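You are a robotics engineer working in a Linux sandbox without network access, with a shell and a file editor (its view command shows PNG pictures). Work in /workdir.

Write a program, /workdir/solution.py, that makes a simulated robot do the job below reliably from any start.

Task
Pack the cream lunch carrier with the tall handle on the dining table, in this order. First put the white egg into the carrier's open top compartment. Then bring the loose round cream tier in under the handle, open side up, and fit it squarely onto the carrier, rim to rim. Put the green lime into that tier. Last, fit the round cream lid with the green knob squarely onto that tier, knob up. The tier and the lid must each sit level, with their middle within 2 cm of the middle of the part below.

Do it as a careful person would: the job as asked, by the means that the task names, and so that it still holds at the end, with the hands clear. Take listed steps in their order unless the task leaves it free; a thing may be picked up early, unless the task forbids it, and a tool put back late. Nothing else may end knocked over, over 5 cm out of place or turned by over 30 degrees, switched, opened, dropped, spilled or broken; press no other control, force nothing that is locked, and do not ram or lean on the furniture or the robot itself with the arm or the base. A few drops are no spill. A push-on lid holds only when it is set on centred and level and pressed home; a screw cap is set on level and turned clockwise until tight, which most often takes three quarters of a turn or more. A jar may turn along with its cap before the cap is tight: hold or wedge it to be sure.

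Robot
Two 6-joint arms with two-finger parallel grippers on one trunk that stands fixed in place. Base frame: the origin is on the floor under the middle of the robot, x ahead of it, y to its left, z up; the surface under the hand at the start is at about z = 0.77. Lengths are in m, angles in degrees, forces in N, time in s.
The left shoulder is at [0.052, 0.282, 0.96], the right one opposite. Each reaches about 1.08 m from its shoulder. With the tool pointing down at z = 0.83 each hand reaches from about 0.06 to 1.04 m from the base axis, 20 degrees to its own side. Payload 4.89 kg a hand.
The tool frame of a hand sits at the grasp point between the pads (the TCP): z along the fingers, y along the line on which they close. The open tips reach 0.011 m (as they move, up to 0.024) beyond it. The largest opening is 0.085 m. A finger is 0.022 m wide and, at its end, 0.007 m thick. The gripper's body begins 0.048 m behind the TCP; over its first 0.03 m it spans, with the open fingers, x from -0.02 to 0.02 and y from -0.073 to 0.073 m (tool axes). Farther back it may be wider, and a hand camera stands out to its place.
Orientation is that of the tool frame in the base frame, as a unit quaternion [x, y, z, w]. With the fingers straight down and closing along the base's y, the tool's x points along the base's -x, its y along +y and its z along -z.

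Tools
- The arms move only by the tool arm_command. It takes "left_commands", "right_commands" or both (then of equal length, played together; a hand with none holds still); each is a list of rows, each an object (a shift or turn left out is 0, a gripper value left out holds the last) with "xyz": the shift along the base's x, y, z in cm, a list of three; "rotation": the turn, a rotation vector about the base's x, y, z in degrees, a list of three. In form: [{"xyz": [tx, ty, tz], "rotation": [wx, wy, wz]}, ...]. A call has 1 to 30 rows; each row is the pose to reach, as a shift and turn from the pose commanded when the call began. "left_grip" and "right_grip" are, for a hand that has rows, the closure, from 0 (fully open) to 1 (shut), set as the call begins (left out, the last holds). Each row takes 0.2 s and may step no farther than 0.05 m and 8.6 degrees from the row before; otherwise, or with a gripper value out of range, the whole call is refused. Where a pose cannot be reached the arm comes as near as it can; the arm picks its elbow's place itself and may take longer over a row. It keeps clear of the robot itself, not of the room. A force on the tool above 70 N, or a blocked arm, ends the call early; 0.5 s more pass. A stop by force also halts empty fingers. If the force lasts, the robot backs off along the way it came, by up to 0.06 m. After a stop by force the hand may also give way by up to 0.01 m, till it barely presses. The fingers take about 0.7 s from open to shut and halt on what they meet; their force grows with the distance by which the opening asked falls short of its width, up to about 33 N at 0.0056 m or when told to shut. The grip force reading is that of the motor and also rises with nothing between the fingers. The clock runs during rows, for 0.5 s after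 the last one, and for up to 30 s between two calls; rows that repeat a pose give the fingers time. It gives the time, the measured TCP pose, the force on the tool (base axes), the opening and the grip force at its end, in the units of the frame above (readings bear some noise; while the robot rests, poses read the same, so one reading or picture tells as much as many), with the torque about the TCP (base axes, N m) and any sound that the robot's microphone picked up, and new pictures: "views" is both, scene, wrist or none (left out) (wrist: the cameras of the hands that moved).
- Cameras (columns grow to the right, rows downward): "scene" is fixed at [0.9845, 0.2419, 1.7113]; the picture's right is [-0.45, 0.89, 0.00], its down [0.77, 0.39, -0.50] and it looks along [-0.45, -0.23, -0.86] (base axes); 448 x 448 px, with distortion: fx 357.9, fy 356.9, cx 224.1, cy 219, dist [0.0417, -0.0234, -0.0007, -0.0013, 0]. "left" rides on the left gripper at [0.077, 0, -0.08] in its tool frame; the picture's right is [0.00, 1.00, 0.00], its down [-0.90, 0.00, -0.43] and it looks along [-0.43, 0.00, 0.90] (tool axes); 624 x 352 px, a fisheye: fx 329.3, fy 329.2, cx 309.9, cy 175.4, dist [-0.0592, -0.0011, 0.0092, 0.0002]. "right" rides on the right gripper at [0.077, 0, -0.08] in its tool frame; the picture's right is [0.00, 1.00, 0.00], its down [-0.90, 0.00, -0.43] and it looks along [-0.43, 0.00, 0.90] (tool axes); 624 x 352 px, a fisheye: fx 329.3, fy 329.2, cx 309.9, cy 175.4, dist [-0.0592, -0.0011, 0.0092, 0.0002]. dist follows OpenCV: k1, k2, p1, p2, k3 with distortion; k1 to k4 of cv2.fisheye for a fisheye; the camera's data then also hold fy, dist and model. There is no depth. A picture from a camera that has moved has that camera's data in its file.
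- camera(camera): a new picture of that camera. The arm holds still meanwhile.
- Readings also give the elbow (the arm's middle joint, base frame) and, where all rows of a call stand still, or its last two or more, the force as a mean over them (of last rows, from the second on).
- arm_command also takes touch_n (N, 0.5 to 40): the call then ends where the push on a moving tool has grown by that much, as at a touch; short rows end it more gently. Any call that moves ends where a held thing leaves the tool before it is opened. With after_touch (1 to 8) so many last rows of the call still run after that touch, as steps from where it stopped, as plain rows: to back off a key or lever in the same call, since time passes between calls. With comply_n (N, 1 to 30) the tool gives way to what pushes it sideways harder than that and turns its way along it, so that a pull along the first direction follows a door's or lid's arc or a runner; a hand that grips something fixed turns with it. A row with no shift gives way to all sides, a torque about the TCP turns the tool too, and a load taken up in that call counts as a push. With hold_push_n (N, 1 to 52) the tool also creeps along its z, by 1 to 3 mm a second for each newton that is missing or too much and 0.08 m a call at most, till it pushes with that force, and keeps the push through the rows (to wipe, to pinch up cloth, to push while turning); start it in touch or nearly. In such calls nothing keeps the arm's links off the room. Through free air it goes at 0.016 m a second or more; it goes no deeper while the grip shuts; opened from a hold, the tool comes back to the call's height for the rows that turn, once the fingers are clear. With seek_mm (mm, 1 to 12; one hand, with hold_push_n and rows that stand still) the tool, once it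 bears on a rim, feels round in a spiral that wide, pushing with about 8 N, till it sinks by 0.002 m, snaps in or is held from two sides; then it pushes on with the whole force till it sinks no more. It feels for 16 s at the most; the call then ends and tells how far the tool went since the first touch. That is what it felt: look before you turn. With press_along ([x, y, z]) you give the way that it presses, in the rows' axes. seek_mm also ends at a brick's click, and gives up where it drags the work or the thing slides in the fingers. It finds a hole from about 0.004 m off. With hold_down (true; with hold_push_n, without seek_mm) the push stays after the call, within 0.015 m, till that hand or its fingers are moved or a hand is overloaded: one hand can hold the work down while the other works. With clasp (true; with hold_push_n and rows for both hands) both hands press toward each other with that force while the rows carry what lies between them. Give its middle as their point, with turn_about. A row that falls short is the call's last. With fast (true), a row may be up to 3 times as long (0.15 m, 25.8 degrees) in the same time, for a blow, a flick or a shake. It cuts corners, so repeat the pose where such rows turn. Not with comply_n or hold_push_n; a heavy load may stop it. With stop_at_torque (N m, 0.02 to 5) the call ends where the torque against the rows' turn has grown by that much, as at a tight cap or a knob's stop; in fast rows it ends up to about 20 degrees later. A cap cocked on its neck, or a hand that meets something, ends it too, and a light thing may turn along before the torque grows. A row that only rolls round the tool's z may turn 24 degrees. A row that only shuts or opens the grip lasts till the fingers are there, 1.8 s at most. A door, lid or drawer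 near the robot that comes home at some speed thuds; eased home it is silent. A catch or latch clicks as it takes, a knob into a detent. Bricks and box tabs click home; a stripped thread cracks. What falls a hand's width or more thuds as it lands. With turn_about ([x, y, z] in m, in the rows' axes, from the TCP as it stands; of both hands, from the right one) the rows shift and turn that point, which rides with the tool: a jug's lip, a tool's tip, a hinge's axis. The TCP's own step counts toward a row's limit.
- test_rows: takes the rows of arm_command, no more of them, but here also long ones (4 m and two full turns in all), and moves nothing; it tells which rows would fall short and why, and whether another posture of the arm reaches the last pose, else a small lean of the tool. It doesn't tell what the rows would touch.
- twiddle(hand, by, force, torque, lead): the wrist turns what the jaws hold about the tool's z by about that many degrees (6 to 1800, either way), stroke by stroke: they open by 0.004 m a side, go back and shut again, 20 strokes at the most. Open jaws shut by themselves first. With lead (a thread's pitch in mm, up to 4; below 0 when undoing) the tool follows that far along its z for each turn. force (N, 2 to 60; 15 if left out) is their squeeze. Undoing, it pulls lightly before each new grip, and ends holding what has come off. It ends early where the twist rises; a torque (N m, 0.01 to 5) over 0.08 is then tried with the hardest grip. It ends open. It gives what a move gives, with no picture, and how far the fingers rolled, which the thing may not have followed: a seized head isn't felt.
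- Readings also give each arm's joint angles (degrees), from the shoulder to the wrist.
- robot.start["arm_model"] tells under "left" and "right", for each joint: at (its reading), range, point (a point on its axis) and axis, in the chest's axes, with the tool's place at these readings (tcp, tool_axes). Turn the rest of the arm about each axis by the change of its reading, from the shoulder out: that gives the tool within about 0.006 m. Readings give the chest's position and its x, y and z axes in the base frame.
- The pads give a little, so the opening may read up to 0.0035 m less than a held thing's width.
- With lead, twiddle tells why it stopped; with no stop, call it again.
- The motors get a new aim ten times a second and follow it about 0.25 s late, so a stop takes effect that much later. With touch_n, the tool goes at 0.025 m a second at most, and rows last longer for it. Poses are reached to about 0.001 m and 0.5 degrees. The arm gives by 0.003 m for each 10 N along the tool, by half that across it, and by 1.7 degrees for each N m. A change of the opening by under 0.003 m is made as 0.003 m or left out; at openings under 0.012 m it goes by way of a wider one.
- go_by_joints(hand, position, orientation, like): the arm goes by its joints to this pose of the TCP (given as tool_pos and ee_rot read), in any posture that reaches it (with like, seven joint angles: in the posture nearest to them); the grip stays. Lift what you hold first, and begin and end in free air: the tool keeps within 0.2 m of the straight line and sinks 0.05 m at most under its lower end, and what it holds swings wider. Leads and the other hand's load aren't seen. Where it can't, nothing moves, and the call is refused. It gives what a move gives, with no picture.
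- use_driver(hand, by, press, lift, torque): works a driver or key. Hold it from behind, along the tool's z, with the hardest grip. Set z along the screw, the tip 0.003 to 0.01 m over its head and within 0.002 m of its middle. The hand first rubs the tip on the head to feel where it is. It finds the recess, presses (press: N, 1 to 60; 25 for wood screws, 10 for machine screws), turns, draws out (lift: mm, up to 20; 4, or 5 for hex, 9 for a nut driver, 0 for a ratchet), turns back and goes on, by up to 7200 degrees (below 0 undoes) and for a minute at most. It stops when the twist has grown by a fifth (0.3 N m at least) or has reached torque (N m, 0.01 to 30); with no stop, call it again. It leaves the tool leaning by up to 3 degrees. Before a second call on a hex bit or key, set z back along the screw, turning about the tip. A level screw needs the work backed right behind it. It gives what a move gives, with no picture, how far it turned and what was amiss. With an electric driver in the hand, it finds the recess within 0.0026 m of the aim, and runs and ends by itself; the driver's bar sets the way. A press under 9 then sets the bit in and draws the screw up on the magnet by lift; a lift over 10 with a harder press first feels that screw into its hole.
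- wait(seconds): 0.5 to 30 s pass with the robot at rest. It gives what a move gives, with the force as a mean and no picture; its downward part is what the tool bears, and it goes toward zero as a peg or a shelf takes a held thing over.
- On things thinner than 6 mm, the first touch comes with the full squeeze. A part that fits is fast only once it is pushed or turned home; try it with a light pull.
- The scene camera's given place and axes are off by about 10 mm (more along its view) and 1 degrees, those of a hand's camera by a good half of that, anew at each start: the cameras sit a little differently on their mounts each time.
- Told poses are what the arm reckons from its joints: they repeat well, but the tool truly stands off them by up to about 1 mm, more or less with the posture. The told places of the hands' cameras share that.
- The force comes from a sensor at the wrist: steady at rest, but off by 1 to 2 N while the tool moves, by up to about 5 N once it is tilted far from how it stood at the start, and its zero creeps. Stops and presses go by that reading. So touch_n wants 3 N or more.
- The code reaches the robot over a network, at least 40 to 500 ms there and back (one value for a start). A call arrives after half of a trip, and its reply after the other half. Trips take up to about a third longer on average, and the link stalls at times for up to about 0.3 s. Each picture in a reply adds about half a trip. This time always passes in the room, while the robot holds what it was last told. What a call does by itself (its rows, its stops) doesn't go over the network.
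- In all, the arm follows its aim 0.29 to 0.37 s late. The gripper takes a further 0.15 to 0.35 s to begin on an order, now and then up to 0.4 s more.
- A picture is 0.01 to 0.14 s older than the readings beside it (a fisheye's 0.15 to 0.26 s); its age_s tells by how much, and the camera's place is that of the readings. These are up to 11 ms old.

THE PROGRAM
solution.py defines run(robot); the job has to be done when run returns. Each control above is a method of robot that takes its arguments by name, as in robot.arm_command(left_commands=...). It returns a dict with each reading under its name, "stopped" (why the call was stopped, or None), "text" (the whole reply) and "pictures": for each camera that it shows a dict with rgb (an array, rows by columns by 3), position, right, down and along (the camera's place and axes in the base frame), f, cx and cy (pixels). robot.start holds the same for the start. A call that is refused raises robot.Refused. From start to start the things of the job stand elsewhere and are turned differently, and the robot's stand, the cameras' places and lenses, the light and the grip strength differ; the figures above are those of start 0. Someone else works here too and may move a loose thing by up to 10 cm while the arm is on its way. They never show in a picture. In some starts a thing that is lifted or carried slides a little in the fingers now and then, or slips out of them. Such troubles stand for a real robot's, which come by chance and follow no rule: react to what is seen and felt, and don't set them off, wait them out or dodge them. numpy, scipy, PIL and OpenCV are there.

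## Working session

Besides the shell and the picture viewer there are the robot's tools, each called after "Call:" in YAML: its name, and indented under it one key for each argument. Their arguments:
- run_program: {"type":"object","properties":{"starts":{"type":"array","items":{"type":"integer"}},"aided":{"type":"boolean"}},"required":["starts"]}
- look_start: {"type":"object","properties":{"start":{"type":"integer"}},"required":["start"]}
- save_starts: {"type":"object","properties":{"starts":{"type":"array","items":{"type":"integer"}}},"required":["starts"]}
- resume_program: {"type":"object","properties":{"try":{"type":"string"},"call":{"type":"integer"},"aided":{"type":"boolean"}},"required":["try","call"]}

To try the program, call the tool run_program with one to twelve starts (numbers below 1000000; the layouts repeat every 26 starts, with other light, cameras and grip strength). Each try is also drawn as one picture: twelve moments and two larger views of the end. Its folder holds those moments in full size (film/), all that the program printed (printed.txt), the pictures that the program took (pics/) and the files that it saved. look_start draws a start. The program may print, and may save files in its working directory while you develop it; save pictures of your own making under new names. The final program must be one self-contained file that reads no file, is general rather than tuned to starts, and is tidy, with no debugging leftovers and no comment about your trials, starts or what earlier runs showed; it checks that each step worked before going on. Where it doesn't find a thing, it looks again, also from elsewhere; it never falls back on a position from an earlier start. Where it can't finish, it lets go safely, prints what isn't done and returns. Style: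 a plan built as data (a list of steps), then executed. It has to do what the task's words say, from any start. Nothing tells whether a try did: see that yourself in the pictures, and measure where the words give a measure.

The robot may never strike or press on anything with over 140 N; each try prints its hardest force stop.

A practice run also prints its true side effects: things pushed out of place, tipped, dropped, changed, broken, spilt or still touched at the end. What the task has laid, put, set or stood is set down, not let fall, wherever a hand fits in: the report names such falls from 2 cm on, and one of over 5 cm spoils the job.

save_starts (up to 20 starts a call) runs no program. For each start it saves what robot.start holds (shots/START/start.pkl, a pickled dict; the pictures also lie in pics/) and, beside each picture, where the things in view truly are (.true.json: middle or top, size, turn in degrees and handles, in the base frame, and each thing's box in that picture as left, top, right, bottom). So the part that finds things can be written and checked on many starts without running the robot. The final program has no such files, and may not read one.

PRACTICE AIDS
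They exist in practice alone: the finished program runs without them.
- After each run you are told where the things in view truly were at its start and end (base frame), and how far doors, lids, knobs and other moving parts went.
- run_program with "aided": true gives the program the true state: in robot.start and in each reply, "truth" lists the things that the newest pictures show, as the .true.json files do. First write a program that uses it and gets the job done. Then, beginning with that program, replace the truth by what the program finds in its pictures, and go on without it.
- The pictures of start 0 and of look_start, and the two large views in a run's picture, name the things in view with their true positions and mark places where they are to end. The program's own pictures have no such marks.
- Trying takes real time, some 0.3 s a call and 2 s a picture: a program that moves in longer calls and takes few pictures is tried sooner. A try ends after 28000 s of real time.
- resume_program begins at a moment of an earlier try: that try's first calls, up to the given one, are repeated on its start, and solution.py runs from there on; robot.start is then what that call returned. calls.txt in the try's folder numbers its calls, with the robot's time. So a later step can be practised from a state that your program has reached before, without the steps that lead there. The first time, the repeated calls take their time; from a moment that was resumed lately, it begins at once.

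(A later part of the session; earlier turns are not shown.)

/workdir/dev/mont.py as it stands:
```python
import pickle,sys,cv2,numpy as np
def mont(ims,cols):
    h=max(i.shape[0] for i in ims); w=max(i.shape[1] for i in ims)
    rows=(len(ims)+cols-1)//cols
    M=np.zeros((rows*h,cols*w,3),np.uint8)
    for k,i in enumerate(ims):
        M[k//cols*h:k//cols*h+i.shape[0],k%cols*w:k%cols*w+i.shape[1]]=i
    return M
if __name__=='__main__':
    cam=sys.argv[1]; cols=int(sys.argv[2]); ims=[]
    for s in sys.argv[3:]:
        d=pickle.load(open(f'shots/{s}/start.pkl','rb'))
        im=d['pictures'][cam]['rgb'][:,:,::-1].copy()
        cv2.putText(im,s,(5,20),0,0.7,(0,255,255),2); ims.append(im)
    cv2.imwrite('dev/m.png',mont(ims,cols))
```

View /workdir/dev/m1.png

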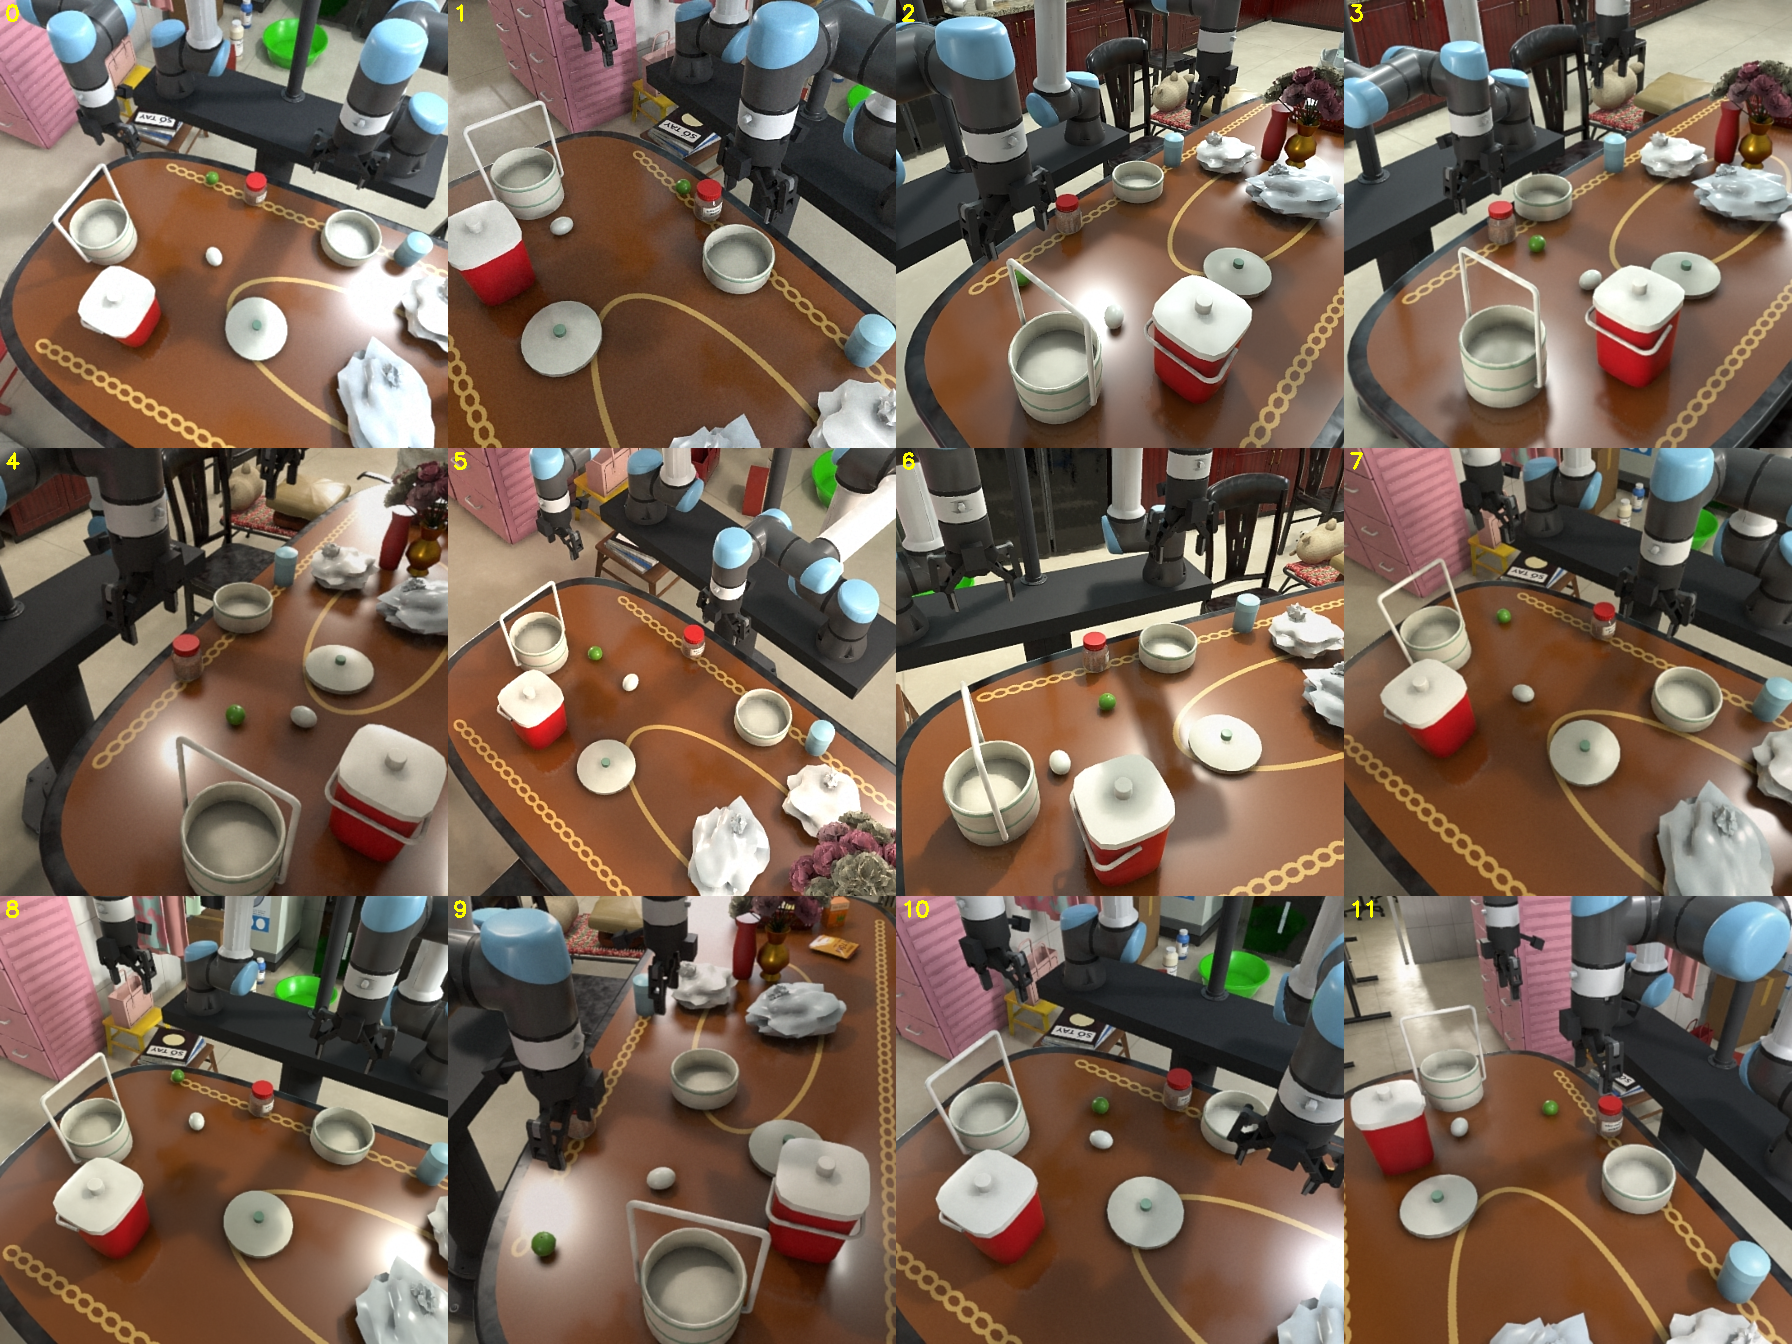

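View /workdir/dev/m.png

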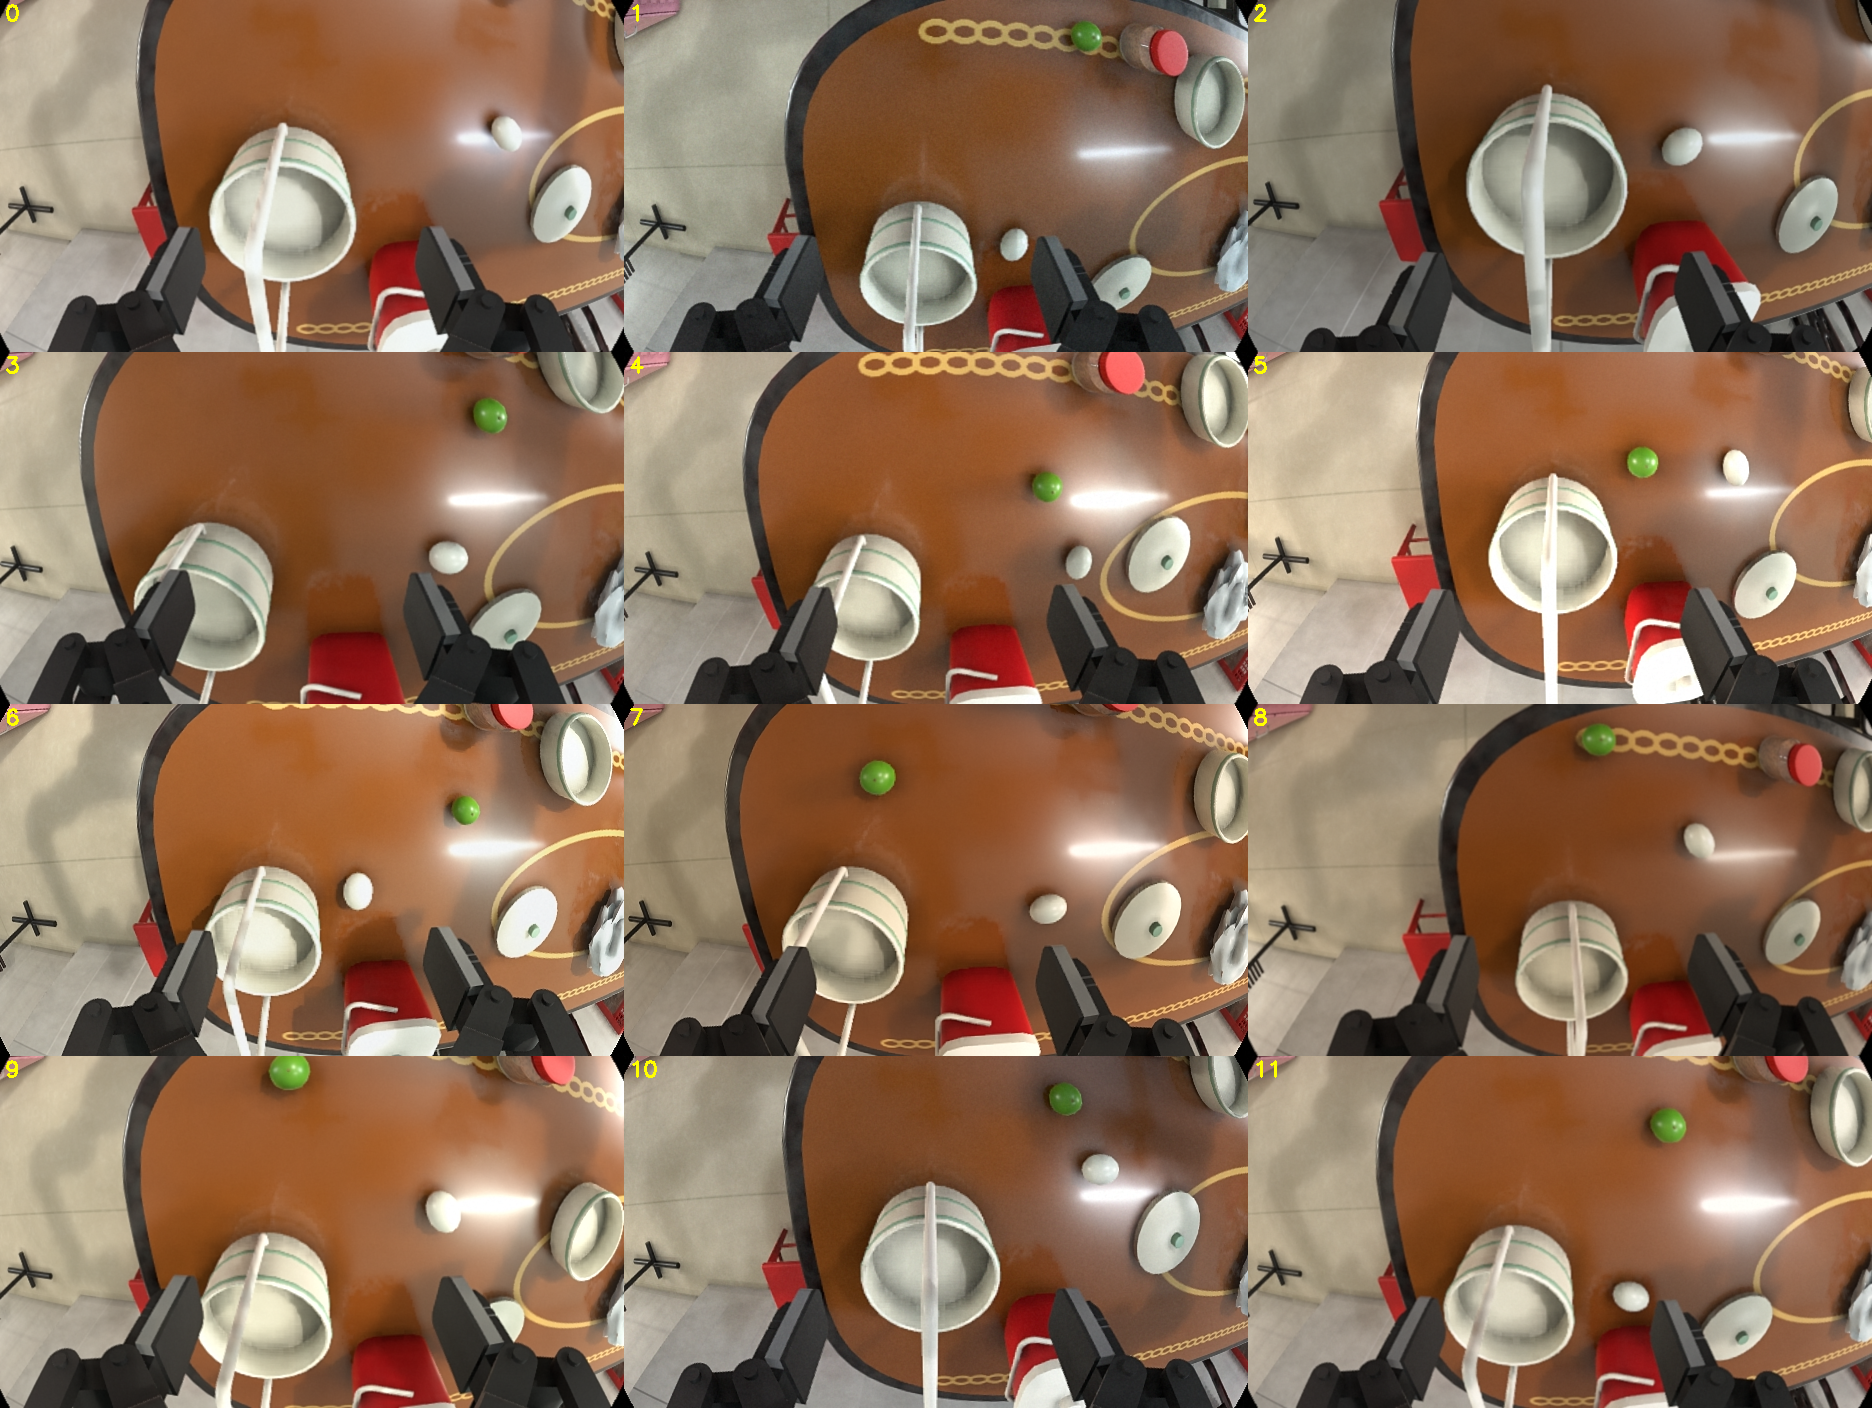

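```bash
cd /workdir; cat > solution.py <<'E'
import numpy as np, pickle
from scipy.spatial.transform import Rotation as Rot, Slerp
def ori(az, tilt=0, roll=0):
    R0=np.diag([-1.,1,-1])
    return Rot.from_euler('z',az,degrees=True).as_matrix()@Rot.from_euler('y',-tilt,degrees=True).as_matrix()@R0@Rot.from_euler('z',roll,degrees=True).as_matrix()
class B:
    def __init__(s,r): s.r=r; s.st=dict(r.start); s.log=[]
    def pose(s,h): return np.array(s.st[h+'_tool_pos']),Rot.from_quat(s.st[h+'_ee_rot']).as_matrix()
    def up(s,d):
        s.st.update(d); return d
    def move(s,h,p,R,grip=None,**k):
        while True:
            p0,R0=s.pose(h); dp=np.array(p)-p0; w=Rot.from_matrix(R@R0.T).as_rotvec(degrees=True)
            n=max(1,int(np.ceil(max(np.linalg.norm(dp)/0.04,np.linalg.norm(w)/8))))
            rows=[{'xyz':list(dp*100*i/n),'rotation':list(w*i/n)} for i in range(1,n+1)][:29]
            rows.append(rows[-1])
            a={h+'_commands':rows}
            if grip is not None: a[h+'_grip']=grip
            d=s.up(s.r.arm_command(**a,**k))
            if n<=29 or d['stopped']: break
        p1,R1=s.pose(h)
        print(h,'err',np.round((p1-p)*1000,1),round(np.degrees(Rot.from_matrix(R@R1.T).magnitude()),2),d['stopped'],s.st[h+'_joint angles'],s.st[h+'_ft_force'],d['time_s'])
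        return d
    def snap(s,c):
        d=s.r.camera(camera=c); s.log.append((c,d['pictures'][c],{k:v for k,v in s.st.items() if k not in('pictures','text')},d.get('truth'))); return d
    def look(s,h,target,az,elev,dist):
        R=ori(az,90-elev-25.5)
        along=R@np.array([-.43,0,.9]); along/=np.linalg.norm(along)
        p=np.array(target)-dist*along-R@np.array([.077,0,-.08])
        s.move(h,p,R); return s.snap(h)
def run(robot):
    b=B(robot)
    p,R=b.pose('right'); b.move('right',[p[0],p[1],1.16],R)
    d=b.look('left',[0.409,0.361,0.80],0,70,0.25); print(d['text'], list(d.keys()))
    b.look('left',[0.409,0.361,0.80],0,88,0.25)
    b.move('left',[0.45,0.3,1.0],ori(0))
    b.look('left',[0.757,0.22,0.80],0,70,0.22)
    b.look('left',[0.757,0.22,0.80],0,25,0.22)
    b.look('left',[0.757,0.22,0.79],0,15,0.25)
    b.move('left',[0.6,0.25,1.05],ori(0))
    b.move('left',[0.55,0.2,1.05],ori(-50,30))
    b.move('right',[0.6,-0.5,1.16],ori(45))
    b.look('right',[0.71,-0.27,0.88],90,60,0.33)
    b.look('right',[0.71,-0.27,0.90],90,35,0.33)
    b.look('right',[0.71,-0.27,0.90],90,10,0.33)
    b.look('left',[0.71,-0.27,0.90],-60,35,0.40)
    b.snap('scene')
    b.move('right',[0.6,-0.5,1.1],ori(45))
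    b.move('right',[0.45,-0.3,1.1],ori(0))
    b.move('left',[0.5,0.2,1.1],ori(-60,30))
    b.move('right',[0.5,-0.12,1.0],ori(0))
    b.look('left',[0.48,-0.12,1.08],-90,5,0.33)
    b.move('right',[0.5,-0.12,1.0],ori(90)); b.snap('left')
    b.move('right',[0.5,-0.12,1.0],ori(90),grip=0.5); b.move('right',[0.5,-0.12,1.0],ori(90)); b.snap('left'); b.snap('right');print(b.st['text'])
    b.move('right',[0.5,-0.12,1.0],ori(90),grip=1); b.move('right',[0.5,-0.12,1.0],ori(90)); b.snap('left'); b.snap('right');print(b.st['text'])
    b.move('right',[0.5,-0.12,1.0],ori(-90)); b.snap('left')
    print(robot.test_rows(right_commands=[{'xyz':[40,60,-10]}])['text'])
    pickle.dump(b.log,open('log.pkl','wb'))
E
```

```text
(no output)
```

Call:
run_program:
  starts: [0]
  aided: true

```text
start 0: the program ran to its end; ended at 55 s after 43 calls; force stops 0; side effects: none; picture: runs/003_start0/film.png
truly, at the start (base frame, m): duck egg middle [0.628, 0.033, 0.79], turned -130.0 degrees; lunch carrier tier top [0.71, -0.27, 0.829], turned 180.0 degrees; lunch carrier tier middle [0.409, 0.361, 0.799], turned 43.0 degrees; lunch carrier tier middle [0.71, -0.27, 0.848], turned 180.0 degrees; lime middle [0.382, -0.1, 0.789], turned 168.0 degrees; lunch carrier tier top [0.409, 0.361, 0.78], turned 43.0 degrees; lunch carrier lid middle [0.757, 0.22, 0.792], turned -108.0 degrees; lunch carrier middle [0.71, -0.27, 0.903], turned 180.0 degrees; ice flask lid middle [0.875, -0.08, 0.943], turned 180.0 degrees; peanuts jar lid middle [0.38, 0.05, 0.854], turned 180.0 degrees; toothpick pot lid middle [0.385, 0.52, 0.857], turned 180.0 degrees; ice flask middle [0.875, -0.085, 0.845], turned 180.0 degrees; peanuts jar middle [0.38, 0.05, 0.814], turned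 180.0 degrees; toothpick pot middle [0.385, 0.52, 0.808], turned 180.0 degrees
truly, at the end (base frame, m): duck egg middle [0.628, 0.033, 0.79], turned -130.0 degrees; lunch carrier tier top [0.71, -0.27, 0.829], turned 180.0 degrees; lunch carrier tier middle [0.409, 0.361, 0.799], turned 43.0 degrees; lunch carrier tier middle [0.71, -0.27, 0.848], turned 180.0 degrees; lime middle [0.382, -0.1, 0.789], turned 168.0 degrees; lunch carrier tier top [0.409, 0.361, 0.78], turned 43.0 degrees; lunch carrier lid middle [0.757, 0.22, 0.792], turned -108.0 degrees; peanuts jar lid middle [0.38, 0.05, 0.854], turned 180.0 degrees; peanuts jar middle [0.38, 0.05, 0.814], turned 180.0 degrees; lunch carrier middle [0.71, -0.27, 0.903], turned 180.0 degrees; ice flask lid middle [0.875, -0.08, 0.943], turned 180.0 degrees; ice flask middle [0.875, -0.085, 0.845], turned 180.0 degrees
 None [19.7, 6.5, 0.0, 104.4, 111.1, 90.0, 19.7] [-0.3, -0.6, 0.3] 38.1
left err [0.6 0.6 0.3] 0.15 None [-3.3, -8.3, 0.0, 115.2, 101.6, 30.8, -96.1] [-0.2, 1.4, -0.4] 40.2
right err [0.2 0.2 0. ] 0.11 None [19.7, 6.8, 0.0, 104.1, 110.7, 90.1, -70.3] [-0.3, 0.0, 0.7] 43.5
right err [0.1 0.2 0. ] 0.11 None [19.7, 6.8, 0.0, 104.1, 110.8, 90.0, -70.2] [-0.6, 0.1, 0.8] 45.3
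right err [0.1 0.2 0. ] 0.11 None [19.7, 6.8, 0.0, 104.1, 110.8, 90.0, -70.2] [-0.3, -0.1, 0.7] 46.4
time_s: 46.4
left_tool_pos: [0.4807, 0.1016, 1.1346]
left_ee_rot: [0.614, 0.615, -0.349, 0.351]
left_ft_force: [-0.1, 1.4, -0.8]
left_torque: [-0.19, -0.06, 0.04]
left_grip_width: 0.0851
left_grasp_force: 0.1
left_joint angles: [-3.3, -8.3, 0.0, 115.2, 101.6, 30.8, -96.1]
left_elbow: [-0.001, 0.4088, 1.38]
right_tool_pos: [0.5001, -0.1198, 1.0]
right_ee_rot: [-0.707, 0.707, 0.0, -0.001]
right_ft_force: [-0.3, -0.1, 0.7]
right_torque: [0.02, -0.04, -0.01]
right_grip_width: 0.0423
right_grasp_force: 0.1
right_joint angles: [19.7, 6.8, 0.0, 104.1, 110.8, 90.0, -70.2]
right_elbow: [0.105, -0.396, 1.3818]
right joints allow a turn about the tool's z of: [240.0, -100.0]
chest position: [0.0, 0.0001, 0.9601]
chest axes: [[1.0, 0.0, 0.0], [0.0, 1.0, 0.0], [0.0, 0.0, 1.0]]
right err [-0.2 -0.1  0.2] 0.26 None [19.7, 6.5, 0.0, 104.6, 111.4, 90.0, -70.3] [-0.4, 0.5, -0.5] 48.2
right err [-0.1  0.   0.1] 0.11 None [19.7, 6.7, 0.0, 104.2, 110.7, 90.1, -70.2] [0.6, 0.0, 0.2] 49.3
time_s: 49.3
left_tool_pos: [0.4807, 0.1016, 1.1345]
left_ee_rot: [0.614, 0.615, -0.349, 0.351]
left_ft_force: [0.4, 1.3, -0.7]
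left_torque: [-0.19, -0.05, -0.03]
left_grip_width: 0.0851
left_grasp_force: 0.0
left_joint angles: [-3.3, -8.4, 0.0, 115.2, 101.6, 30.8, -96.1]
left_elbow: [-0.001, 0.4088, 1.38]
right_tool_pos: [0.4999, -0.12, 1.0001]
right_ee_rot: [-0.707, 0.707, 0.0, -0.001]
right_ft_force: [0.6, 0.0, 0.2]
right_torque: [0.01, 0.08, 0.0]
right_grip_width: 0.0
right_grasp_force: 21.6
right_joint angles: [19.7, 6.7, 0.0, 104.2, 110.7, 90.1, -70.2]
right_elbow: [0.1049, -0.3969, 1.3819]
right joints allow a turn about the tool's z of: [240.0, -100.0]
chest position: [0.0, 0.0001, 0.9601]
chest axes: [[1.0, 0.0, 0.0], [0.0, 1.0, 0.0], [0.0, 0.0, 1.0]]
right err [ 0.3 -0.6 -0.3] 0.23 None [19.6, 6.6, 0.0, 104.4, 111.0, 89.8, 109.5] [-0.2, -0.4, 0.0] 55.0
right hand would fall short: row 1 (row 1: joint 3 at its end (1 is at the shoulder); short by 0.345 m and 0.0 degrees; no clear posture reaches the last pose from here)
```

```bash
cd /workdir; ls runs/003_start0 runs/003_start0/pics | head -70; head -30 runs/003_start0/printed.txt | cut -c1-200; python3 - <<'E'
import pickle,cv2,sys
sys.path.insert(0,'dev')
from mont import mont
L=pickle.load(open('runs/003_start0/log.pkl','rb'))
ims=[l[1]['rgb'][:,:,::-1] for l in L if l[0]!='scene']
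cv2.imwrite('dev/m.png',mont(ims[:9],3)); cv2.imwrite('dev/m1.png',mont(ims[9:],3))
E
```

```text
runs/003_start0:
calls.txt
film
film.png
log.pkl
pics
printed.txt
solution.py

runs/003_start0/pics:
000_left.json
000_left.png
000_right.json
000_right.png
000_scene.json
000_scene.png
003_left.json
003_left.png
006_left.json
006_left.png
009_left.json
009_left.png
012_left.json
012_left.png
014_left.json
014_left.png
020_right.json
020_right.png
023_right.json
023_right.png
025_right.json
025_right.png
027_left.json
027_left.png
028_scene.json
028_scene.png
035_left.json
035_left.png
038_left.json
038_left.png
041_left.json
041_left.png
042_right.json
042_right.png
046_left.json
046_left.png
047_right.json
047_right.png
050_left.json
050_left.png
right err [-0.5  0.3  0. ] 0.0 None [5.0, 6.6, 0.0, 80.5, 87.1, 90.0, 5.0] [0.1, -0.5, -0.1] 1.5
left err [-0.5  0.2 -0.5] 0.0 None [-12.5, -16.2, 0.0, 132.0, 110.3, 91.2, -12.4] [0.5, 0.6, 0.0] 3.7
taken ['stopped', 'text', 'taken', 'truth', 'pictures']
left err [0.8 0.  0. ] 0.23 None [-9.0, 2.6, 0.0, 114.3, 93.6, 93.8, -8.3] [-0.1, 0.2, -0.2] 5.3
left err [-0.9  0.2  0.8] 0.34 None [-2.2, -11.3, 0.0, 121.2, 109.7, 89.9, -2.3] [-0.2, 0.7, 0.1] 6.9
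left err [ 0.7 -0.1 -0.7] 0.58 None [5.2, 37.5, 0.0, 71.7, 103.9, 89.4, 5.5] [0.1, 0.9, -0.5] 9.6
left err [-0.5 -0.1  0.2] 0.17 None [8.1, 27.3, 0.0, 121.3, 187.9, 95.0, 6.2] [0.2, 1.3, -0.4] 11.7
left err [-0.  -0.3  0.3] 0.39 None [9.6, 32.6, 0.0, 130.2, 211.7, 97.4, 6.0] [0.6, 0.6, 0.8] 13.1
left err [-0.7  0.3  0.9] 0.26 None [3.7, 9.0, 0.0, 93.8, 102.9, 90.0, 3.9] [0.0, 0.7, -0.3] 15.4
left err [ 0.9 -0.2 -0.6] 0.41 None [-0.8, -5.6, 0.0, 119.5, 134.1, 67.3, -47.1] [0.0, 1.8, -0.5] 17.9
right err [ 0.1 -0.8 -0.1] 0.29 None [-22.7, 5.2, 0.0, 82.0, 87.0, 89.9, -67.9] [0.6, 0.5, 0.2] 20.2
right err [ 0.1  1.4 -0.3] 0.12 None [-7.4, 20.2, 0.0, 73.5, 93.2, 85.6, -97.3] [0.2, -0.9, -0.5] 22.2
right err [ 0.  -1.1  0.8] 0.42 None [-23.4, 22.7, 0.0, 76.5, 86.9, 62.9, -116.3] [1.5, 0.5, -0.6] 24.1
right err [ 0.4  0.5 -0. ] 0.19 None [-32.9, 34.6, 0.0, 75.6, 72.7, 47.0, -138.1] [0.7, 0.5, -1.3] 25.9
left err [-0.4 -0.3 -0.5] 0.19 None [27.1, 18.8, 0.0, 85.5, 129.6, 74.5, -29.3] [-0.1, 1.2, -0.8] 28.4
right err [-0.3 -0.2  0.6] 0.26 None [-22.6, 5.3, 0.0, 90.6, 95.9, 90.2, -67.6] [0.3, 0.2, -0.1] 31.3
right err [-0.6  0.6 -0.7] 0.28 None [-2.0, -14.6, 0.0, 109.0, 94.7, 89.9, -2.0] [0.5, 0.3, 0.0] 33.5
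left err [ 0.  -0.3 -0.1] 0.18 None [-2.8, -14.3, 0.0, 117.3, 117.7, 63.7, -59.2] [0.7, 1.1, -0.5] 36.0
right err [-0.1 -0.2  0.2] 0.16 None [19.7, 6.5, 0.0, 104.4, 111.1, 90.0, 19.7] [-0.3, -0.6, 0.3] 38.1
left err [0.6 0.6 0.3] 0.15 None [-3.3, -8.3, 0.0, 115.2, 101.6, 30.8, -96.1] [-0.2, 1.4, -0.4] 40.2
right err [0.2 0.2 0. ] 0.11 None [19.7, 6.8, 0.0, 104.1, 110.7, 90.1, -70.3] [-0.3, 0.0, 0.7] 43.5
right err [0.1 0.2 0. ] 0.11 None [19.7, 6.8, 0.0, 104.1, 110.8, 90.0, -70.2] [-0.6, 0.1, 0.8] 45.3
right err [0.1 0.2 0. ] 0.11 None [19.7, 6.8, 0.0, 104.1, 110.8, 90.0, -70.2] [-0.3, -0.1, 0.7] 46.4
time_s: 46.4
left_tool_pos: [0.4807, 0.1016, 1.1346]
left_ee_rot: [0.614, 0.615, -0.349, 0.351]
left_ft_force: [-0.1, 1.4, -0.8]
left_torque: [-0.19, -0.06, 0.04]
left_grip_width: 0.0851
left_grasp_force: 0.1
```

View /workdir/dev/m.png

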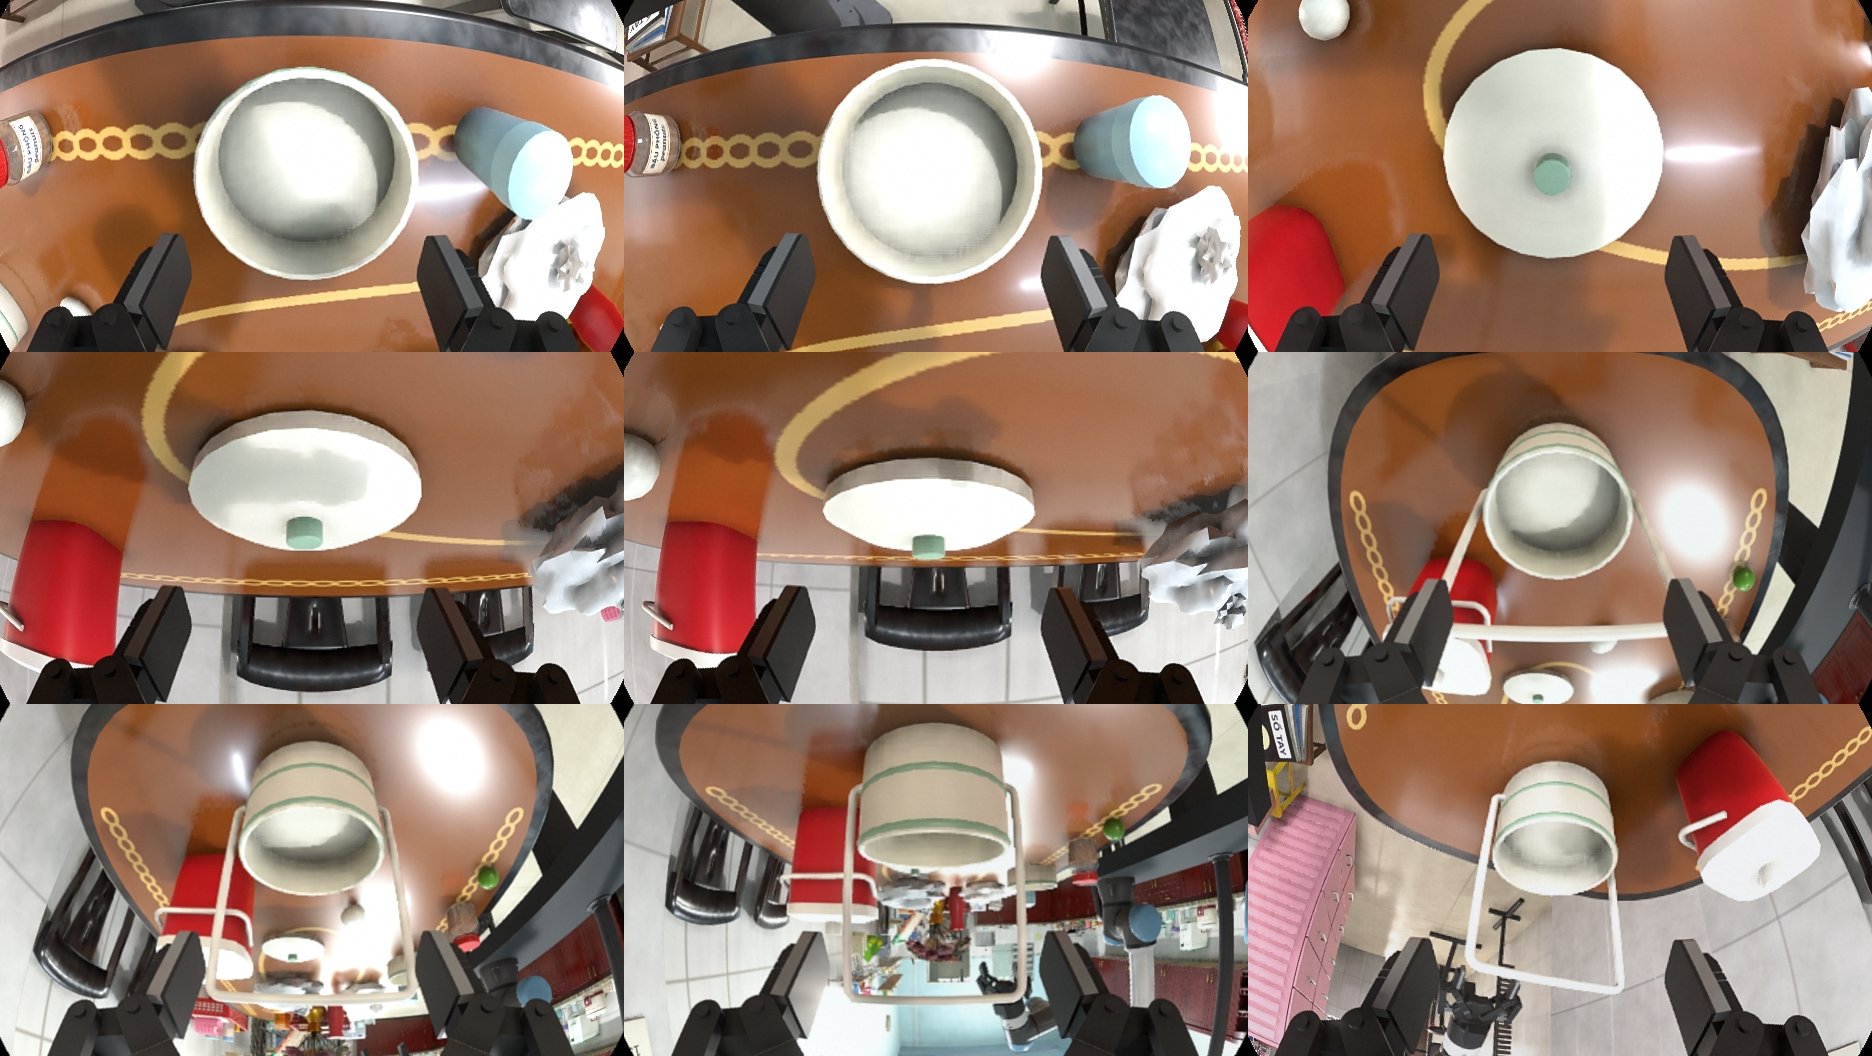

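View /workdir/dev/m1.png

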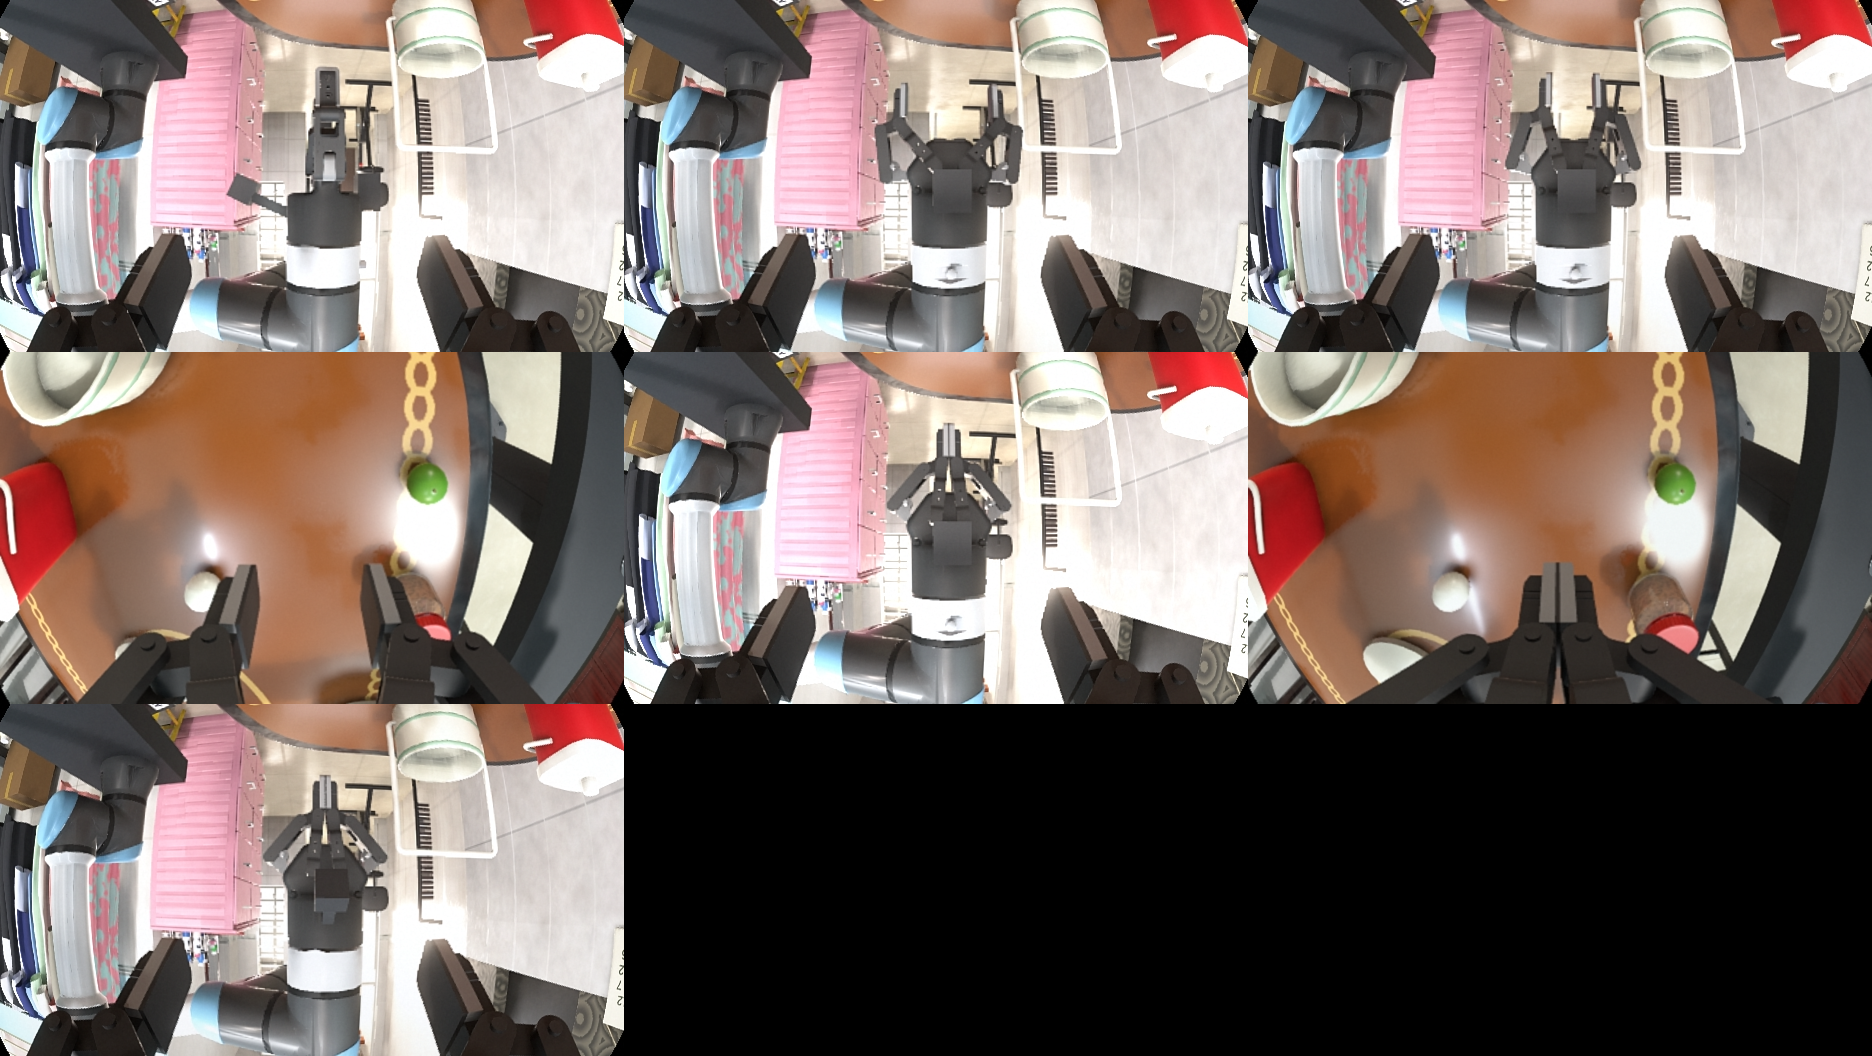

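```bash
cd /workdir; python3 - <<'E'
import pickle,cv2,sys
sys.path.insert(0,'dev')
from mont import mont
L=pickle.load(open('runs/003_start0/log.pkl','rb'))
def crop(i,x0,y0,x1,y1,s): return cv2.resize(L[i][1]['rgb'][y0:y1,x0:x1,::-1],None,fx=s,fy=s,interpolation=cv2.INTER_CUBIC)
cv2.imwrite('dev/m.png',mont([crop(4,185,80,425,230,3.5),crop(1,185,50,425,200,3.5),crop(7,195,5,435,155,3.5),crop(7,195,160,435,310,3.5),crop(6,205,30,445,200,3.2),crop(10,170,55,410,225,3.2)],2))
E
```

```text
(no output)
```

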